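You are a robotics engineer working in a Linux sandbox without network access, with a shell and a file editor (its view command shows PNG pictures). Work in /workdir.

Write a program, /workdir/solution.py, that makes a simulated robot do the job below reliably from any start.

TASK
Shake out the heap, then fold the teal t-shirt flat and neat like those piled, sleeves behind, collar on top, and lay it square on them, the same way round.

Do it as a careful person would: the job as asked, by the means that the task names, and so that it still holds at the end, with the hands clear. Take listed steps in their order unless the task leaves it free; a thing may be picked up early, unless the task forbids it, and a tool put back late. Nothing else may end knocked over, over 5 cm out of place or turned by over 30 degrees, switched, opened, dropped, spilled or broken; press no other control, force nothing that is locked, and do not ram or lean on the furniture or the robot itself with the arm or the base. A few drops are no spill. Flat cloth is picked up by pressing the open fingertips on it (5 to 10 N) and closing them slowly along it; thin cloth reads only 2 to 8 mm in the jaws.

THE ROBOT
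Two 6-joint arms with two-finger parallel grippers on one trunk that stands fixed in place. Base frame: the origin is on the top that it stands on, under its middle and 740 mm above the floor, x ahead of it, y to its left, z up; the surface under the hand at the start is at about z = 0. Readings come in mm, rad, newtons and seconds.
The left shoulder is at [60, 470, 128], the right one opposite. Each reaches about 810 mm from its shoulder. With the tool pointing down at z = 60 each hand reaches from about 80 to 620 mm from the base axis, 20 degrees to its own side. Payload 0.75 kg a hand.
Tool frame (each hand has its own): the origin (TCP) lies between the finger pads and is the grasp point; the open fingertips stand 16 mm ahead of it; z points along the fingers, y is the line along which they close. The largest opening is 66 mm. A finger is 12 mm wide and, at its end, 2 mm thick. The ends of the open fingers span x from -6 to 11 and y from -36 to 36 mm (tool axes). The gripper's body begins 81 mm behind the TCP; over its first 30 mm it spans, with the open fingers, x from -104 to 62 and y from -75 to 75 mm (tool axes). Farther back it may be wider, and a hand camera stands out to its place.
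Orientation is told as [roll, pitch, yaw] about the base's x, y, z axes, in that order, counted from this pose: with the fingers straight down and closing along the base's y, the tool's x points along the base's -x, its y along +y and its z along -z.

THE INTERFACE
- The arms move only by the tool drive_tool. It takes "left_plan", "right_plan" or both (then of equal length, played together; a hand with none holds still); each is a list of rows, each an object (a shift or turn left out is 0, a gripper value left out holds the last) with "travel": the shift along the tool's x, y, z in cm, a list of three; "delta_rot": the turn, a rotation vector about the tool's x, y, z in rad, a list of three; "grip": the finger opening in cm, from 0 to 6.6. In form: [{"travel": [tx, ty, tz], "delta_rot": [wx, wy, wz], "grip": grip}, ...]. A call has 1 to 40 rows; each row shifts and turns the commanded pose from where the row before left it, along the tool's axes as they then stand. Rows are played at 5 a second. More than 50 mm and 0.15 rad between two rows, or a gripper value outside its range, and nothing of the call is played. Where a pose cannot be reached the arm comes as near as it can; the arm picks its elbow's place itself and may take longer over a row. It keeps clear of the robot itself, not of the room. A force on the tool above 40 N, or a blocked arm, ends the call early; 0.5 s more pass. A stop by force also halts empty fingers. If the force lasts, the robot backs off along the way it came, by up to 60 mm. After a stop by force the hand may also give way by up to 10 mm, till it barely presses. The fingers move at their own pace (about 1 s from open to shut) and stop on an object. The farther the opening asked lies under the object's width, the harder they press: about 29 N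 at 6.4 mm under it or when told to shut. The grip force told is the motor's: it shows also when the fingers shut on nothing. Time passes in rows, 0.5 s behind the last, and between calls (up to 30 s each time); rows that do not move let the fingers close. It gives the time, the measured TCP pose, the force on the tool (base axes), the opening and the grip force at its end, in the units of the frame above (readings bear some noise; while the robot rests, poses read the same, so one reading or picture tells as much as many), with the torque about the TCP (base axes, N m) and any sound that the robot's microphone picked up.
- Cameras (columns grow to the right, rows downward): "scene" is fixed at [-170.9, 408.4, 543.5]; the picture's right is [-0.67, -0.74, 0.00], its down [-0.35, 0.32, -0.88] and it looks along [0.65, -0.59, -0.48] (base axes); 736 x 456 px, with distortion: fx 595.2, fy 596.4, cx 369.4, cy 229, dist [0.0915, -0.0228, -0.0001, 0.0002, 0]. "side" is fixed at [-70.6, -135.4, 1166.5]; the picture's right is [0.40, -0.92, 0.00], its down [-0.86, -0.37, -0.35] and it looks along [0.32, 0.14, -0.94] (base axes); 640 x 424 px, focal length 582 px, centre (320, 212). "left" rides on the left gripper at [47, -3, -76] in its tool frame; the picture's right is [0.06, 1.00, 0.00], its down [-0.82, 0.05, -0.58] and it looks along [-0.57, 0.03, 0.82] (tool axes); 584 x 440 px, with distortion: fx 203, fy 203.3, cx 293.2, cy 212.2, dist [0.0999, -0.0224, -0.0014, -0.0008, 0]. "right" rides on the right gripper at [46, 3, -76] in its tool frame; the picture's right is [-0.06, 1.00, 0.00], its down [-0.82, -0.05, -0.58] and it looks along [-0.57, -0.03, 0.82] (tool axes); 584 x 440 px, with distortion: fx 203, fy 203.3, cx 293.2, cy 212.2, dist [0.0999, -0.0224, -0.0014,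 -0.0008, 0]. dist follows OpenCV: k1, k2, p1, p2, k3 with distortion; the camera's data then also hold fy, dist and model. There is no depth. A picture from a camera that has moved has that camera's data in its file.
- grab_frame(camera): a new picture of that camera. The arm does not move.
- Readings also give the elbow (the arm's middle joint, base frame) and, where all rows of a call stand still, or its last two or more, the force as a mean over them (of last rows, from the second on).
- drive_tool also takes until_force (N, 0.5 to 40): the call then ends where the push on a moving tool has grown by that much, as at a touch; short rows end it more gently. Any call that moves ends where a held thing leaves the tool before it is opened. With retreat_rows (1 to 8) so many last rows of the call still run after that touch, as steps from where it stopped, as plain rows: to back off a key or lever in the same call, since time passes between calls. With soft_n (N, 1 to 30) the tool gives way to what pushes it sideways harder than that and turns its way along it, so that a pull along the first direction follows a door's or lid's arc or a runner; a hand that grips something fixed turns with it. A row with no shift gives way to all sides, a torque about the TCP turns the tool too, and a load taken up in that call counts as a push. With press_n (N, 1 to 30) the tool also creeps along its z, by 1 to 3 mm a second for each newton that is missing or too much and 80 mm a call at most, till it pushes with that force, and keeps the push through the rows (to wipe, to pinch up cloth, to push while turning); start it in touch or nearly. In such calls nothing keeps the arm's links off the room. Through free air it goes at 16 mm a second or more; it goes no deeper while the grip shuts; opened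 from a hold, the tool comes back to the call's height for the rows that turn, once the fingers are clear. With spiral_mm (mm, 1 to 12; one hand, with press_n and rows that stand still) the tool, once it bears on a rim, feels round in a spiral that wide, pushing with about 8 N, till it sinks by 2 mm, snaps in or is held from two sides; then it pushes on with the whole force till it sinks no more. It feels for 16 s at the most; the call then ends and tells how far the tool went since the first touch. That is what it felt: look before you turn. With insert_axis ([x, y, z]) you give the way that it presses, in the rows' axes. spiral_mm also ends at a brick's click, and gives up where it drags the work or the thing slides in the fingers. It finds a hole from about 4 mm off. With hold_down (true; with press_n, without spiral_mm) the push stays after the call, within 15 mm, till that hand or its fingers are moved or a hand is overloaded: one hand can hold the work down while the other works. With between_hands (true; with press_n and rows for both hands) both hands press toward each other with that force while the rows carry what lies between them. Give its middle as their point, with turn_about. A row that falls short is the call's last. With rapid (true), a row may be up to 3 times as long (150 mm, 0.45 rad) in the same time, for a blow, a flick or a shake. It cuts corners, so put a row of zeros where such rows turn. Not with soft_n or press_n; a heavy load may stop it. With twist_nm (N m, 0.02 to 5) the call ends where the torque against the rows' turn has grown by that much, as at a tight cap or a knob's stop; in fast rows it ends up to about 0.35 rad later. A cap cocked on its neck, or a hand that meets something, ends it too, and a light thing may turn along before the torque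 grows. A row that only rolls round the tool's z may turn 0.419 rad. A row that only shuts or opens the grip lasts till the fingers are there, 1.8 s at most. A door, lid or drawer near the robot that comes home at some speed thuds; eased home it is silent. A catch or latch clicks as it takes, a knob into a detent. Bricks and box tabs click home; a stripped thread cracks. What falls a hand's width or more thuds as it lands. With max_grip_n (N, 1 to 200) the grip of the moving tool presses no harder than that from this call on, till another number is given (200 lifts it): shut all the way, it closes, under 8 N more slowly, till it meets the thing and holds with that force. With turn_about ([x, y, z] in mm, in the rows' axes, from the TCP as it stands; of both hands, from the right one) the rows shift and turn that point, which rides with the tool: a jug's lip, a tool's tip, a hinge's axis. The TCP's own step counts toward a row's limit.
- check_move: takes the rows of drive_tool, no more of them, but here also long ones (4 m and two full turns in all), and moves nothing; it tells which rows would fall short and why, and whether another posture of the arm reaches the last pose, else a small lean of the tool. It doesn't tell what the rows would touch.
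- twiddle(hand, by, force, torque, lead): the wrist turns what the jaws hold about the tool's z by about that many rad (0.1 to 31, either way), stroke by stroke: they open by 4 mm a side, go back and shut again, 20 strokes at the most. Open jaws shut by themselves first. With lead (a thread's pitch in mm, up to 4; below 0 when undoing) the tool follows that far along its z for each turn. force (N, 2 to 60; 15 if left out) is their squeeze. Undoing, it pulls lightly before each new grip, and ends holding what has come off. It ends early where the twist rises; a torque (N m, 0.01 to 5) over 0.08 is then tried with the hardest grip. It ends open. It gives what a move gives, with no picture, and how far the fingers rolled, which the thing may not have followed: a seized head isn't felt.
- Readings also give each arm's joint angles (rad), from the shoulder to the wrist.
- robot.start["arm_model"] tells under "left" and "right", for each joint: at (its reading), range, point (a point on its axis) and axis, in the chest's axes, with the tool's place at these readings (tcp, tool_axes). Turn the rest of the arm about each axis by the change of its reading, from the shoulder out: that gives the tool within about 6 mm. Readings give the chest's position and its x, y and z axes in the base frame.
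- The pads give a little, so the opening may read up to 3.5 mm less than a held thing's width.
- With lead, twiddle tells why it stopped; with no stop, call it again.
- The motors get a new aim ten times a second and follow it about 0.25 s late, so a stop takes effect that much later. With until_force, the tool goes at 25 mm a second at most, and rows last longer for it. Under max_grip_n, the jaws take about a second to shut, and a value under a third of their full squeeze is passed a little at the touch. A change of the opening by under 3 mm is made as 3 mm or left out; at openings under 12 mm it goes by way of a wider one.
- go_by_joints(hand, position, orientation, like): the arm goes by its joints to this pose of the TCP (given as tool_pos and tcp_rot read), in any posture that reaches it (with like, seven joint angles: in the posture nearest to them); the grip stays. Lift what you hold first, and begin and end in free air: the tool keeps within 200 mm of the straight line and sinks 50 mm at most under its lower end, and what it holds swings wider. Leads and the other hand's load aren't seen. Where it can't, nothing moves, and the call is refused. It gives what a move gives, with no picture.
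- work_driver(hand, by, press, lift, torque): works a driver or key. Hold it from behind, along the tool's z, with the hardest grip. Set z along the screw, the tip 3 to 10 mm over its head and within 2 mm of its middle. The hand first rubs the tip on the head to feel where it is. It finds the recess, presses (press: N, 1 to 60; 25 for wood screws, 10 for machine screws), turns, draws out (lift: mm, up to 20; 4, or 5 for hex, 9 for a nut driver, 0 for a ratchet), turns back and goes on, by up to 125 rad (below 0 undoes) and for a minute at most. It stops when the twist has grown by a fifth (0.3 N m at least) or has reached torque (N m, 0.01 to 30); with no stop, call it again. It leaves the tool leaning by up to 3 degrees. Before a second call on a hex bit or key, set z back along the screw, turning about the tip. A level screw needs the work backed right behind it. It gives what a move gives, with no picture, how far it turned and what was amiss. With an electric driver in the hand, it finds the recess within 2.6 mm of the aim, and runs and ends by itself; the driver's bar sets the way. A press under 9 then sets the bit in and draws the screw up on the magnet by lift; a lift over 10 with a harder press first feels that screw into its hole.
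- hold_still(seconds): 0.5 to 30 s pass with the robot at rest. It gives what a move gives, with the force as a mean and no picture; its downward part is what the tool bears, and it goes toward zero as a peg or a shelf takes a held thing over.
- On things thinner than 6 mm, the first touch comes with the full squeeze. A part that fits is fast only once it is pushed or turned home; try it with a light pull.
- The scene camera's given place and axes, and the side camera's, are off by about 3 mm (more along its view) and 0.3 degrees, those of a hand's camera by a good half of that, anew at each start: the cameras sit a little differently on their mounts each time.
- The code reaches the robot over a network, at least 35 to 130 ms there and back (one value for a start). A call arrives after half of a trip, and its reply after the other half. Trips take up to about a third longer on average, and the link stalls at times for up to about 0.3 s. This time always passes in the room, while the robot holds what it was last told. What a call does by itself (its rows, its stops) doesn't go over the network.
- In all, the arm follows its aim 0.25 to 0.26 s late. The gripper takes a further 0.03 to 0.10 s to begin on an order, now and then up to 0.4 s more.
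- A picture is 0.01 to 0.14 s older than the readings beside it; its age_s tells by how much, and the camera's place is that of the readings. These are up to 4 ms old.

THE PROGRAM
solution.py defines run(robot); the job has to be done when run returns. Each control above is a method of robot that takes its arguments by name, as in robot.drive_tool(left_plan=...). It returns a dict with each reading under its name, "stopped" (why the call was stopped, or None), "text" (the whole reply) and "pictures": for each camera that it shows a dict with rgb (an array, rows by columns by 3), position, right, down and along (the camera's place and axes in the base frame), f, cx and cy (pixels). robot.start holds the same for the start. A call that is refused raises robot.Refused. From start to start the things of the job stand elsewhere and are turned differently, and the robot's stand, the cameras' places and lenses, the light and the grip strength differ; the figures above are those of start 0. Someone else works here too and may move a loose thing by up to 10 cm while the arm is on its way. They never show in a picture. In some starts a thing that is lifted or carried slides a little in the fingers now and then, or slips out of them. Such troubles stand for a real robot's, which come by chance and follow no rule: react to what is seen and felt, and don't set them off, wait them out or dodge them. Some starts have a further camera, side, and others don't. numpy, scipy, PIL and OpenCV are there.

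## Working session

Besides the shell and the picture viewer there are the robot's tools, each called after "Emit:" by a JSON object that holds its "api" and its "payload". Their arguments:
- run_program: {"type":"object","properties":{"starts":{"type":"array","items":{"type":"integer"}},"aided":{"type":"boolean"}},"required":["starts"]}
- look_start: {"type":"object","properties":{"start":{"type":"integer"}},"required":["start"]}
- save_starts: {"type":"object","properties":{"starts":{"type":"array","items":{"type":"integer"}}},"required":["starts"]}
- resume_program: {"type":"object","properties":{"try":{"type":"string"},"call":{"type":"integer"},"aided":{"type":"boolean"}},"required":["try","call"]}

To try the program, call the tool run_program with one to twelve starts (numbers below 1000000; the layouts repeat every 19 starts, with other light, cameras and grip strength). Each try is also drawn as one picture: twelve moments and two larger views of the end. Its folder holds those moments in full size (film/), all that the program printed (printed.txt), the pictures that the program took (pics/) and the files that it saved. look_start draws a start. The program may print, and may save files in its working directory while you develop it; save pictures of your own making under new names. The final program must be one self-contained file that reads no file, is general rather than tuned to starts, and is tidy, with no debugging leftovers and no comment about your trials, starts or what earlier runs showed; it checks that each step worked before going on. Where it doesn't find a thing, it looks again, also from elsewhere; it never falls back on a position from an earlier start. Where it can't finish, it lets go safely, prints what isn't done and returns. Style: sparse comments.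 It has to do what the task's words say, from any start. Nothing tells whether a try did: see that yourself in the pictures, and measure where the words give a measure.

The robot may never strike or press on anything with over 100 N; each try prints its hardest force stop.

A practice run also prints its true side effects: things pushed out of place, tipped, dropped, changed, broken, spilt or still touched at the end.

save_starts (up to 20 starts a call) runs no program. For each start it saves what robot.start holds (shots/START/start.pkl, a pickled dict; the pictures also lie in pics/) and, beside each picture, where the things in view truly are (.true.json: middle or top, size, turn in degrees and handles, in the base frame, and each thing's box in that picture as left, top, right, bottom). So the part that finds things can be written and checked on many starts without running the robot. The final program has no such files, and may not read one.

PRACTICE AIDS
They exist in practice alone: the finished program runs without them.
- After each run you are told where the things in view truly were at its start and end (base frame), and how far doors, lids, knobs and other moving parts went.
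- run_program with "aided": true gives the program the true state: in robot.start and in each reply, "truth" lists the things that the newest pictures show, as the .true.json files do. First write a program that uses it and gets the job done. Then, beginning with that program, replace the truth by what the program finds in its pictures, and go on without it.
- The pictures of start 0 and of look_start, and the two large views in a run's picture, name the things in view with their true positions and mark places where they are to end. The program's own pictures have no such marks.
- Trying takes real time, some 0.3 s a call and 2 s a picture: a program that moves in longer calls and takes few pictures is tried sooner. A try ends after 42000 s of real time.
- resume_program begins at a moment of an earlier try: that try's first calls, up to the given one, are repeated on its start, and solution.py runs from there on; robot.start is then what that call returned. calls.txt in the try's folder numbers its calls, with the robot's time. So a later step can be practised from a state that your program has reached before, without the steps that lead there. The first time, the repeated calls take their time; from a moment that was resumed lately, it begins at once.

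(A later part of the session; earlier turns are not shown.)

View /workdir/v/a.png

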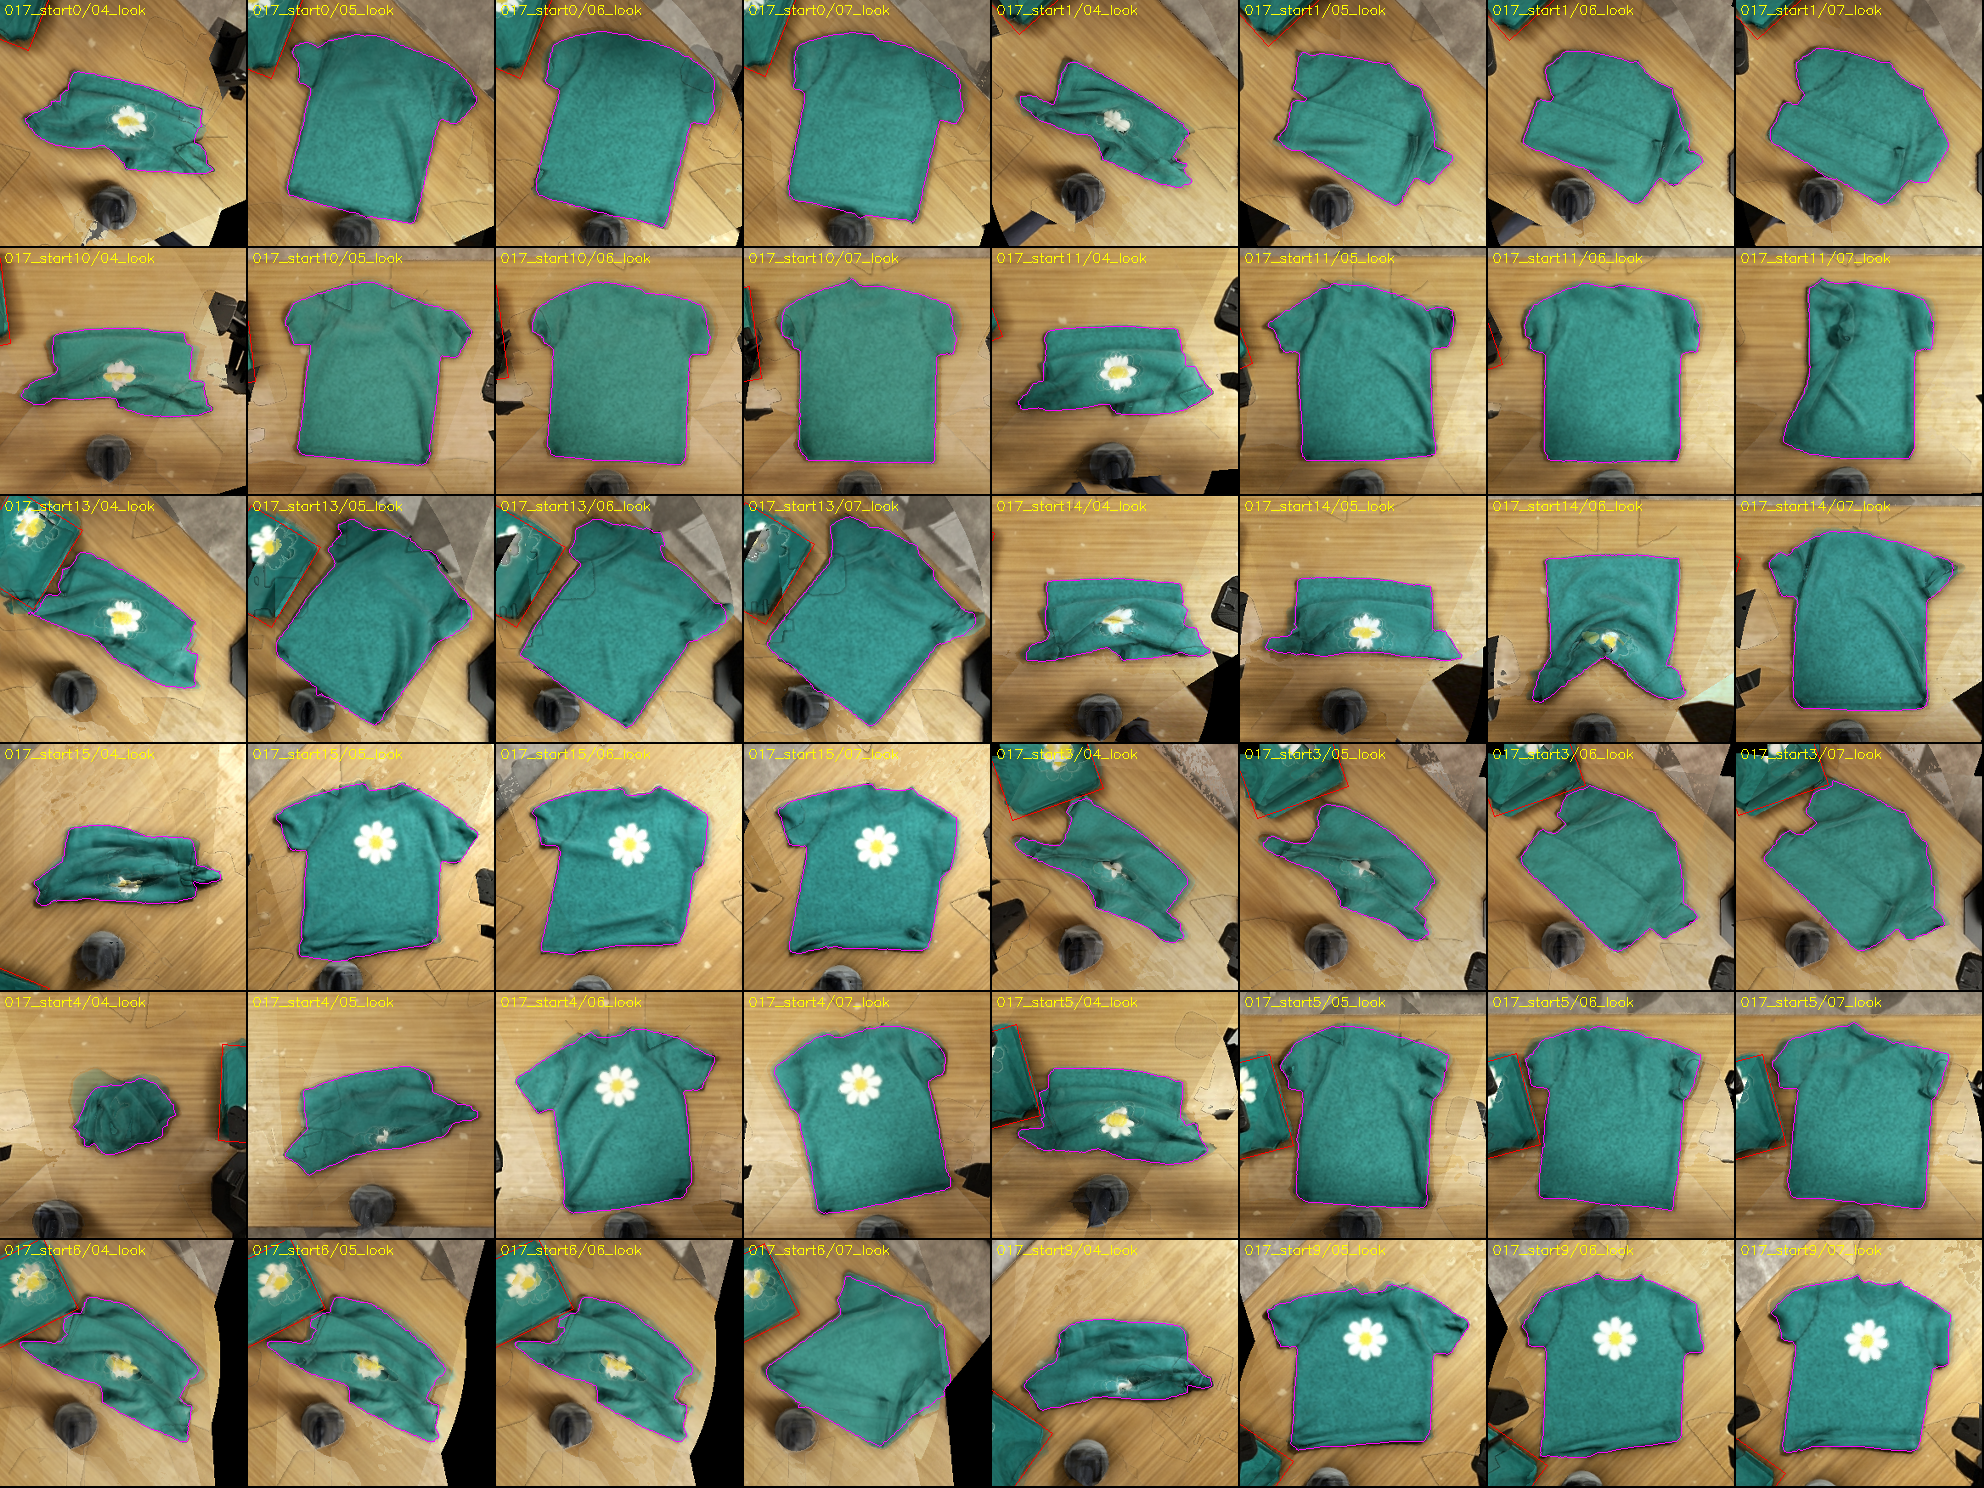

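```bash
cd /workdir && for k in 3 4; do grep -v "^  reg" runs/017_start$k/log.txt | grep -B5 -m1 "SETBACK" | cut -c1-230; done; grep -v "^  reg" runs/017_start11/log.txt | sed -n '/> fold_sides/,/SETBACK/p' | cut -c1-200; grep -v "^  reg" runs/017_start9/log.txt | sed -n '/> lay_flat/,/> observe/p' | head -16| cut -c1-200; ls runs/017_start{1,3,6,10,14}/film | tr '\n' ' '; grep -h -A9 "> spread call 37" runs/017_start{1,10}/log.txt | tail -0; for k in 1 3 6 10 14 0 5; do grep -A14 -m1 "> spread" runs/017_start$k/log.txt | grep " 485\.\]" | cut -c1-14 | tr '\n' ' '; echo $k; done
```

```text
  go 61 t95 real 545  | l [340.  -8.  -5.] e [21. -0. 26.] F [ 3. -1. 21.] o 0.0 | r [ 154. -243.    3.] e [3. 1. 3.] F [ 0. -0.  9.] o 3.2
  go 62 t96 real 572  | l [340.  -8.  60.] e [ -0.   2. -20.] F [ 12. -24.  -1.] o 45.2
  go 63 t97 real 588  | l [335.  -8.  40.] e [ 3.  2. -4.] F [ 4. -7.  4.] o 45.2
  go 64 t98 real 613  | l [335.  -8.  -4.] e [ 3. -1. 24.] F [-6. 10. 26.] o 44.7
  go 65 t100 real 647 stopped in row 5 (left hand): the force on the tool passed its limit at 57 N (the readings | l [335. -12.   2.] e [0. 0. 0.] F [-1.  1.  0.] o 0.0
  SETBACK pinch stopped in row 5 (left hand): the force on the tool passed its limit at 57 N (the readings are from after the stop)
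  go 43 t74 real 207  | l [234. -48.  -3.] e [2. 0. 8.] F [-2.  6. 21.] o 45.4 | r [ 263. -268.    5.] e [-0. -1.  1.] F [1. 0. 5.] o 45.1
  go 44 t75 real 219  | r [ 263. -268.    3.] e [-0. -1.  1.] F [1. 1. 6.] o 45.1
  go 45 t76 real 232  | r [ 263. -268.    2.] e [ 0. -1.  2.] F [ 0. -1.  8.] o 45.1
  go 46 t77 real 244  | r [ 263. -268.    0.] e [ 0. -1.  3.] F [-2. -4. 18.] o 45.6
  go 47 t78 real 263 stopped in row 1 (right hand): the force on the tool passed its limit at 40 N (the reading | l [225. -50.   4.] e [0. 0. 0.] F [ 0. -0.  1.] o 3.1 | r [ 261. -269.    3.] e [0. 0. 0.] F [ 1.  1. -2.] o 2.8
  SETBACK pinch stopped in row 1 (right hand): the force on the tool passed its limit at 40 N (the readings are from after the stop)
> fold_sides call 92 [Frame([67.9  0.6],-0.2)]
> fold_over call 92 [[395.3 197.9], [398.6   9.3], 95, 14]
> pinch call 92 [{left:G([395.3 197.9],-89,sp 0.3)}]
< plan_grasps [{left:{yaw:0.02, lean:[0. 0.], grip:45.00}}, 4.96]
  go 93 t154 real 1014  | l [395. 198. 135.] e [-1.  1.  0.] F [-10.   8.  -1.] o 45.0 | r [ 290. -410.  300.] e [2. 1. 2.] F [1. 1. 4.] o 66.0
  go 96 t156 real 1017  | l [395. 198.  40.] e [ 3. -2.  6.] F [ 1. -0.  5.] o 45.0
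  go 97 t157 real 1025  | l [395. 198.  -1.] e [ 2. -1.  5.] F [ 2. -1.  7.] o 45.0
  go 98 t158 real 1034  | l [395. 198.  -4.] e [ 2. -2.  9.] F [ 0.  0. 10.] o 45.0
  go 99 t161 real 1062  | l [395. 198.  -4.] e [ 1. -7.  8.] F [ 1. -1.  7.] o 2.5
  go 100 t164 real 1105  | l [399.   9.  18.] e [-0.  2.  2.] F [-8. 14.  0.] o 2.5
  go 101 t166 real 1130  | l [399. -16. 128.] e [  0.  -0. -19.] F [-0. -2. -7.] o 28.5
> observe call 101 [[287.9  -0.2], 5.00]
  go 102 t170 real 1140  | l [201. 180. 360.] e [-1. -1. -0.] F [ 5. -9. 10.] o 66.0 | r [ 201. -180.  360.] e [-0. -5. -0.] F [-2. -7. -8.] o 66.0
< observe Sight(112412,white 0)
  dump 7 look calls 105
> fold_over call 105 [[121.8 140. ], [77.4 53.1], 34.15, 12]
> pinch call 105 [{left:G([121.8 140. ],-117,sp 0.1)}]
< plan_grasps [{left:{yaw:-0.47, lean:[0. 0.], grip:45.00}}, 5.91]
  go 106 t173 real 1145  | l [122. 140. 135.] e [3. 1. 2.] F [ 0. -2.  5.] o 45.0 | r [ 290. -410.  300.] e [1. 7. 1.] F [1. 0. 4.] o 66.0
  go 109 t175 real 1148  | l [122. 140.  40.] e [2. 1. 4.] F [ 2. -2.  4.] o 45.0
  go 110 t176 real 1151  | l [122. 140.   2.] e [ 0. -1.  3.] F [ 1. -1.  5.] o 45.0
  go 111 t177 real 1160  | l [122. 140.  -0.] e [ 1. -1.  3.] F [-0. -1.  5.] o 45.0
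  go 112 t178 real 1170  | l [122. 140.  -2.] e [ 1. -2.  5.] F [-0. -1.  7.] o 45.0
  go 113 t179 real 1179  | l [122. 140.  -5.] e [ 1. -3.  6.] F [ 1. -1. 15.] o 44.6
  go 114 t181 real 1214  | l [122. 140.  -5.] e [-1. -5.  6.] F [-1. -1. 11.] o 3.1
  go 114 t181 real 1214  | l [122. 140.  -5.] e [-1. -5.  6.] F [-1. -1. 11.] o 3.1
  SETBACK fold_over an arm would touch the robot
> lay_flat call 58 [{left:G([299.7  50.8],-137,sp 0.0), right:G([ 304.  -221.7],133,sp 0.0)}, Frame([114.9 -75.7],2.6)]
> pinch call 58 [{left:G([299.7  50.8],-137,sp 0.0), right:G([ 304.  -221.7],133,sp 0.0)}]
< plan_grasps [{left:{yaw:-0.81, lean:[0. 0.], grip:45.00}, right:{yaw:0.76, lean:[0. 0.], grip:45.00}}, 1.65]
  go 59 t101 real 556  | l [300.  51. 135.] e [ 0. -1. -1.] F [-8. 14. -4.] o 44.6 | r [ 304. -222.  135.] e [ 0. -4. -0.] F [-6. -7. -2.] o 45.0
  go 63 t103 real 559  | l [300.  51.  40.] e [ 3. -4.  5.] F [ 1. -2.  4.] o 44.6 | r [ 304. -222.   40.] e [4. 1. 4.] F [2. 1. 5.] o 45.0
  go 64 t105 real 569  | l [300.  51.  -3.] e [ 1. -0.  5.] F [ 2. -3.  5.] o 44.6 | r [ 304. -222.    1.] e [ 0. -1.  4.] F [2. 1. 9.] o 44.8
  go 65 t105 real 581  | l [300.  51.  -7.] e [ 2. -1.  9.] F [ 0.  1. 11.] o 44.6 | r [ 304. -222.   -1.] e [ 0. -1.  6.] F [-0. -1. 14.] o 44.8
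  go 66 t108 real 630  | l [300.  51.  -7.] e [-5. -6.  9.] F [-2.  0. 11.] o 3.6 | r [ 304. -222.   -1.] e [-3.  3.  5.] F [-1.  1. 12.] o 4.0
  go 67 t112 real 708  | l [339.  71. 485.] e [-1. -2. -7.] F [ 11. -13.  18.] o 3.2 | r [ 351. -202.  485.] e [-3.  1. -7.] F [ 3.  2. -1.] o 3.6
  go 68 t113 real 720  | l [338.  80. 485.] e [ -3.  -6. -10.] F [ 1. -6. -1.] o 3.2 | r [ 351. -211.  485.] e [-3.  4. -3.] F [11.  9. 15.] o 3.6
  go 69 t114 real 741  | l [338.  80. 485.] e [-2. -1. -8.] F [ 7. -9.  7.] o 3.2 | r [ 351. -211.  485.] e [-1.  4. -4.] F [10.  7. 14.] o 3.6
  go 70 t121 real 823  | l [120.  71.  15.] e [-0. -2.  4.] F [ 1. -3.  5.] o 3.0 | r [ 133. -221.   15.] e [-1.  1.  1.] F [2. 4. 3.] o 3.6
  go 71 t123 real 846  | l [104.  86. 125.] e [-0.  8. -8.] F [ 1. -0. -6.] o 28.1 | r [ 119. -237.  125.] e [-3. -5. -7.] F [ 1.  2. -6.] o 27.7
> observe call 71 []
> lay_flat call 75 [{left:G([105.1  76.2],-41,sp 0.0), right:G([ 121.6 -227. ],49,sp 0.0)}, Frame([114.9 -75.7],2.6)]
> pinch call 75 [{left:G([105.1  76.2],-41,sp -0.0), right:G([ 121.6 -227. ],49,sp -0.0)}]
runs/017_start1/film: 00_0s.png 01_8s.png 02_47s.png 03_64s.png 04_78s.png 05_91s.png 06_113s.png 07_126s.png 08_147s.png 09_170s.png 10_203s.png 11_226s.png  runs/017_start10/film: 00_0s.png 01_9s.png 02_21s.png 03_67s.png 04_78s.png 05_91s.png 06_104s.png 07_118s.png 08_138s.png 09_170s.png 10_190s.png 11_206s.png  runs/017_start14/film: 00_0s.png 01_8s.png 02_47s.png 03_65s.png 04_78s.png 05_92s.png 06_118s.png 07_131s.png 08_151s.png 09_169s.png 10_201s.png 11_217s.png  runs/017_start3/film: 00_0s.png 01_7s.png 02_24s.png 03_56s.png 04_74s.png 05_85s.png 06_101s.png 07_115s.png 08_139s.png 09_155s.png 10_189s.png 11_205s.png  runs/017_start6/film: 00_0s.png 01_7s.png 02_20s.png 03_60s.png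 04_73s.png 05_85s.png 06_104s.png 07_115s.png 08_130s.png 09_148s.png 10_170s.png 11_188s.png   go 48 t75 re   go 49 t76 re 1
  go 46 t72 re   go 47 t73 re   go 48 t74 re 3
  go 49 t77 re 6
  go 46 t76 re   go 47 t77 re   go 48 t78 re 10
  go 47 t76 re   go 48 t77 re   go 49 t78 re 14
  go 47 t80 re   go 48 t82 re   go 49 t83 re 0
  go 47 t78 re   go 48 t79 re   go 49 t80 re 5
```

```bash
cd /workdir; ls; ls src runs; wc -l src/*; cat mk.sh; cat src/motion.py
```

```text
cls.py
crop.py
dv.py
fake.py
hm.py
lay.py
lay2.py
lay3.py
lay4.py
mk.sh
mont.py
old
ort.py
pics
piles.pkl
reg.py
reg2.py
reg3.py
runs
shots
solution.py
src
st.py
stack.py
start0
tables.pkl
util.py
v
runs:
003_start4
004_start10
004_start29
005_start29
006_start10
006_start14
006_start4
006_start8
007_start11
007_start14
007_start29
008_start11
009_start11
010_start11
011_start11
012_start11
013_start11
015_start0
015_start1
015_start10
015_start11
015_start12
015_start14
015_start2
015_start5
016_start0
016_start1
016_start10
016_start11
016_start13
016_start14
016_start15
016_start3
016_start4
016_start5
016_start6
016_start9
017_start0
017_start1
017_start10
017_start11
017_start13
017_start14
017_start15
017_start3
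017_start4
017_start5
017_start6
017_start9

src:
dbg.py
e10.py
e11.py
e2.py
e3.py
e4.py
e5.py
e6.py
e7.py
e8.py
e9.py
job.py
motion.py
shapes.py
vision.py
   68 src/dbg.py
   11 src/e10.py
   13 src/e11.py
   20 src/e2.py
   16 src/e3.py
   18 src/e4.py
   39 src/e5.py
    6 src/e6.py
   10 src/e7.py
   11 src/e8.py
   11 src/e9.py
  540 src/job.py
  307 src/motion.py
  143 src/shapes.py
  325 src/vision.py
 1538 total
cd /workdir; cat src/motion.py src/vision.py src/shapes.py src/job.py src/dbg.py ${1:+src/$1.py} > solution.py; python -c "import solution"
import re

import cv2
import numpy as np
from scipy import ndimage
from scipy.optimize import least_squares, minimize
from scipy.spatial.transform import Rotation as Rot

FINGERS_DOWN = np.diag([-1.0, 1.0, -1.0])
TIP = 16.0
OPEN = 66.0
UPRIGHT = np.zeros(2)
# Balls that cover a hand: x, y, z from the fingertips in tool axes, and radius.
HAND_BALLS = np.array([[0, 0, -10, 10], [0, 0, -55, 24], [0, 0, -118, 36], [0, 52, -112, 24], [0, -52, -112, 24],
                       [-76, 0, -125, 32], [42, 0, -112, 20], [0, 0, -170, 36], [0, 0, -216, 34]], float)
MAST_BALLS = np.array([[0, 0, 15, 52], [0, 0, 70, 36]] + [[0, 0, z, 22] for z in range(110, 700, 30)], float)


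class Setback(Exception):
    """A step did not work."""


class NoWay(Setback):
    """A move was not begun, as the arms cannot make it safely."""


def norm(v):
    return float(np.linalg.norm(v))


def unit(v):
    return np.asarray(v, float) / max(norm(v), 1e-9)


def heading(angle):
    return np.array([np.cos(angle), np.sin(angle)])


def bearing(v):
    return float(np.arctan2(v[1], v[0]))


def wrap(angle):
    return (angle + np.pi) % (2 * np.pi) - np.pi


def perp(v):
    return np.array([-v[1], v[0]])


def at(xy, z):
    return np.array([xy[0], xy[1], z], float)


def turn(vector):
    return cv2.Rodrigues(np.asarray(vector, float))[0]


def turn_between(a, b):
    return Rot.from_matrix(a.T @ b).as_rotvec()


def tool_axes(yaw, lean):
    """Fingers down, turned by yaw, then swung toward the level vector lean by its length."""
    return turn([lean[1], -lean[0], 0.0]) @ turn([0.0, 0.0, yaw]) @ FINGERS_DOWN


def gap(a, b):
    return float((np.linalg.norm(a[:, None, :3] - b[:, :3], axis=-1) - a[:, None, 3] - b[:, 3]).min())


class Arm:
    """One arm's geometry, calibration and aim. Places are those of the fingertips."""

    def __init__(self, name, start):
        self.name = name
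        model = start["arm_model"][name]
        points = np.array(model["point"])
        self.shoulder = points[1] + start["chest position"]
        self.side = np.sign(self.shoulder[1])
        self.upper = norm(points[3] - points[1])
        self.fore = norm(points[5] - points[3])
        self.hand = norm(model["tcp"] - points[5]) + TIP
        self.fixed = np.r_[MAST_BALLS, [[*self.shoulder[:2], 35, 70], [*self.shoulder, 55]]]
        self.home = at(self.shoulder + [230, -60 * self.side, 0], 300)
        self.errors = np.zeros(9)
        self.mount = np.zeros(6)
        self.note(start)
        self.command = self.reading
        self.adopt(*self.reading)
        self.grip = self.opening if self.opening > 15 else 0.0

    def note(self, reply):
        axes = Rot.from_euler("xyz", reply[self.name + "_tcp_rot"]).as_matrix() @ FINGERS_DOWN
        self.reading = (reply[self.name + "_tool_pos"] + TIP * axes[:, 2], axes)
        self.opening = reply[self.name + "_opening"]
        self.force = np.array(reply[self.name + "_wrist_force"])

    def adopt(self, tip, axes):
        self.tip = tip
        self.lean = unit(axes[:2, 2]) * np.arccos(np.clip(-axes[2, 2], -1, 1))
        rest = tool_axes(0.0, self.lean).T @ axes
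        middle = self.azimuth(tip)
        self.yaw = middle + wrap(np.arctan2(rest[0, 1], rest[0, 0]) - middle)

    def holds(self):
        return self.grip == 0 and 0.7 < self.opening < 30

    def azimuth(self, place):
        return bearing(np.asarray(place)[:2] - self.shoulder[:2])

    def distance(self, place):
        return norm(np.asarray(place)[:2] - self.shoulder[:2])

    def elbow_and_wrist(self, tip, axes):
        d = tip - self.hand * axes[:, 2] - self.shoulder
        span = norm(d)
        bend = np.arccos(np.clip((self.upper**2 + span**2 - self.fore**2) / (2 * self.upper * span), -1, 1))
        rise = np.arctan2(norm(d[:2]), d[2]) - bend
        return self.shoulder + at(unit(d[:2]) * np.sin(rise), np.cos(rise)) * self.upper, self.shoulder + d

    def balls(self, tip, axes):
        elbow, wrist = self.elbow_and_wrist(tip, axes)
        forearm = np.c_[np.linspace(wrist, elbow, 7)[1:], np.full(6, 30.0)]
        return np.r_[np.c_[tip + HAND_BALLS[:, :3] @ axes.T, HAND_BALLS[:, 3]], forearm]

    def joints(self, tip, axes):
        elbow, wrist = self.elbow_and_wrist(tip, axes)
        across, along = at(perp(heading(self.azimuth(wrist))), 0.0), unit(wrist - elbow)
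        return [(np.array([0.0, 0.0, 1.0]), self.shoulder), (across, self.shoulder), (across, elbow),
                (along, wrist), (unit(np.cross(along, axes[:, 2])), wrist), (axes[:, 2], wrist)]

    def correction(self, joints, errors):
        """The rigid motion from where the hand is read to where it truly is."""
        rotation, shift = np.eye(3), errors[6:9].copy()
        for (axis, point), error in zip(joints, errors):
            step = turn(axis * error)
            shift += rotation @ (point - step @ point)
            rotation = rotation @ step
        return rotation, shift

    def true_tip(self):
        rotation, shift = self.correction(self.joints(*self.reading), self.errors)
        return rotation @ self.reading[0] + shift

    def strain(self, tip, axes):
        """Above zero where the pose is out of comfortable reach."""
        elbow, wrist = self.elbow_and_wrist(tip, axes)
        span = norm(wrist - self.shoulder)
        bend = np.arccos(np.clip(unit(wrist - elbow) @ axes[:, 2], -1, 1))
        return max((span - (self.upper + self.fore - 18)) / 100, bend - 2.05)

    def reach(self, height):
        """How far from the shoulder the fingertips get at that height, with the hand stretched out."""
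        return np.sqrt((self.upper + self.fore + self.hand - 30)**2 - (height - self.shoulder[2])**2)

    def axes_for(self, tip, yaw, lean):
        """The tool's axes, leaning further from the shoulder where tip is otherwise out of reach."""
        if self.strain(tip, tool_axes(yaw, lean)) <= 0:
            return tool_axes(yaw, lean)
        out = heading(self.azimuth(tip))
        straight = out * np.arctan2(self.distance(tip), self.shoulder[2] - tip[2])

        def leaning(share):
            return tool_axes(yaw, lean + share * (straight - lean))

        high = next((share for share in np.arange(1, 17) / 16 if self.strain(tip, leaning(share)) <= 0), 1.0)
        low = high - 1 / 16
        for _ in range(6):
            mid = (low + high) / 2
            low, high = (mid, high) if self.strain(tip, leaning(mid)) > 0 else (low, mid)
        return leaning(high)

    def command_for(self, tip, yaw, lean):
        axes = self.axes_for(tip, yaw, lean)
        rotation, shift = self.correction(self.joints(tip, axes), self.errors)
        return rotation.T @ (tip - shift), rotation.T @ axes

    def route(self, tip, **end):
        """Steps to tip that swerve round the mast and the arm's own base."""
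        count = max(1, int(norm(tip - self.tip) / 90))
        steps = []
        for t in np.arange(1, count + 1) / count:
            place = self.tip + t * (tip - self.tip)
            for centre in (np.zeros(2), self.shoulder[:2]):
                first, last = (min(200.0, norm(p[:2] - centre)) for p in (self.tip, tip))
                radius = min(200.0, first + 300 * t, last + 300 * (1 - t))
                place[:2] = centre + unit(place[:2] - centre) * max(radius, norm(place[:2] - centre))
            steps.append({"tip": place, **{k: getattr(self, k) + t * (v - getattr(self, k)) for k, v in end.items()}})
        return steps

    def leg(self, step, count):
        """Rows from the present aim to that of step, the poses on the way, and the state after them."""
        tip, yaw = np.asarray(step.get("tip", self.tip), float), step.get("yaw", self.yaw)
        lean, grip = np.asarray(step.get("lean", self.lean), float), step.get("grip", self.grip)
        last_tip, last_axes = self.command
        first_tip, first_axes = self.command_for(self.tip, self.yaw, self.lean)
        lag, twist = last_tip - first_tip, turn_between(first_axes, last_axes)
        rows, poses = [], []
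        for t in np.arange(1, count + 1) / count:
            place, axes = self.command_for(self.tip + t * (tip - self.tip), self.yaw + t * (yaw - self.yaw),
                                           self.lean + t * (lean - self.lean))
            place, axes = place + (1 - t) * lag, axes @ turn((1 - t) * twist)
            travel = place - last_tip - TIP * (axes[:, 2] - last_axes[:, 2])
            rows.append({"travel": (last_axes.T @ travel / 10).tolist(),
                         "delta_rot": turn_between(last_axes, axes).tolist(),
                         "grip": float(np.clip(grip, 0, OPEN)) / 10})
            poses.append((place, axes))
            last_tip, last_axes = place, axes
        return rows, poses, (tip, yaw, lean, grip, (last_tip, last_axes))

    def state(self):
        return self.tip, self.yaw, self.lean, self.grip, self.command

    def restore(self, state):
        self.tip, self.yaw, self.lean, self.grip, self.command = state


class Mover:
    def __init__(self, robot):
        self.robot = robot
        self.arms = (Arm("left", robot.start), Arm("right", robot.start))
        self.reply = robot.start

    def clearance(self, poses):
        """The least gap between the arms at these poses, and from them to the rest of the robot."""
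        balls = [arm.balls(*pose) for arm, pose in poses.items()]
        gaps = [gap(b, arm.fixed) for b, arm in zip(balls, poses)]
        return min(gaps + [gap(*balls)] if len(balls) == 2 else gaps)

    def rows_for(self, paths, speed, rapid):
        most_travel, most_turn = (148.0, 0.44) if rapid else (49.5, 0.148)
        plans, aims = {arm: [] for arm in paths}, []
        least = min(0.0, self.clearance({arm: arm.command for arm in self.arms}) - 3)
        for k in range(max(map(len, paths.values()))):
            steps = {arm: path[k] if k < len(path) else {} for arm, path in paths.items()}
            count = 1
            for arm, step in steps.items():
                way = norm(step.get("tip", arm.tip) - arm.tip)
                count = max(count, step.get("rows", 1), int(np.ceil(5 * way / step.get("speed", speed))))
            while True:
                legs = {arm: arm.leg(step, count) for arm, step in steps.items()}
                excess = max(max(norm(row["delta_rot"]) / most_turn, 10 * norm(row["travel"]) / most_travel)
                             for leg in legs.values() for row in leg[0])
                if excess <= 1:
                    break
                if count > 120:
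                    raise NoWay("no smooth way for the arm")
                count = max(count + 1, int(count * min(excess, 3)))
            for i in range(count):
                if self.clearance({arm: legs[arm][1][i] if arm in legs else arm.command for arm in self.arms}) < least:
                    raise NoWay("an arm would touch the robot")
            for arm, (rows, _, state) in legs.items():
                plans[arm] += rows
                arm.restore(state)
            aims += [(k, {arm: dict(zip(("tip", "yaw", "lean", "grip"), arm.state())) for arm in paths})] * count
        return plans, aims

    def go(self, paths, speed=240.0, **options):
        """Play paths together. A path is a list of steps: dicts of tip, yaw, lean, grip, rows and speed."""
        before = [arm.state() for arm in self.arms]
        try:
            plans, aims = self.rows_for(paths, speed, options.get("rapid"))
        except NoWay:
            for arm, state in zip(self.arms, before):
                arm.restore(state)
            raise
        size = int(np.ceil(len(aims) / np.ceil(len(aims) / 40)))
        for first in range(0, len(aims), size):
            self.reply = self.robot.drive_tool(
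                **{arm.name + "_plan": rows[first:first + size] for arm, rows in plans.items()}, **options)
            for arm in self.arms:
                arm.note(self.reply)
            why = self.reply["stopped"]
            if not why:
                continue
            row = re.search(r"row (\d+)", why)
            k, aim = aims[min(first + (int(row[1]) - 1 if row else 0), len(aims) - 1)]
            for arm in paths:
                arm.command, arm.grip = arm.reading, aim[arm]["grip"]
                arm.adopt(arm.true_tip(), arm.reading[1])
            # Cloth that only settles in the jaws stops a move too.
            if "left the tool" in why and all(arm.holds() for arm in paths if arm.grip == 0):
                return self.go({arm: [aim[arm]] + path[k + 1:] for arm, path in paths.items()}, speed, **options)
            raise Setback(why.split(";")[0])

    def travel(self, goals):
        """Take the hands to their goals: straight, or else turning them beside their own shoulders first."""
        def paths(goals):
            return {arm: arm.route(**goal) + [{}] for arm, goal in goals.items()}

        try:
            self.go(paths(goals))
        except NoWay:
            for arm in goals:
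                self.go(paths({arm: dict(tip=arm.home)}))
            self.go({arm: [dict(goal, tip=arm.home)] for arm, goal in goals.items()})
            for arm, goal in goals.items():
                self.go(paths({arm: goal}))

    def settle(self, arms):
        """In free air, take what the hands are off their aims as a fault of the commands."""
        for arm in arms:
            error = arm.true_tip() - arm.tip
            error[2] -= np.clip(error[2], -25, 14)
            turned = norm(turn_between(arm.command[1], arm.reading[1])) > 0.15
            arm.command = (arm.command[0] + error, arm.reading[1] if turned else arm.command[1])
```

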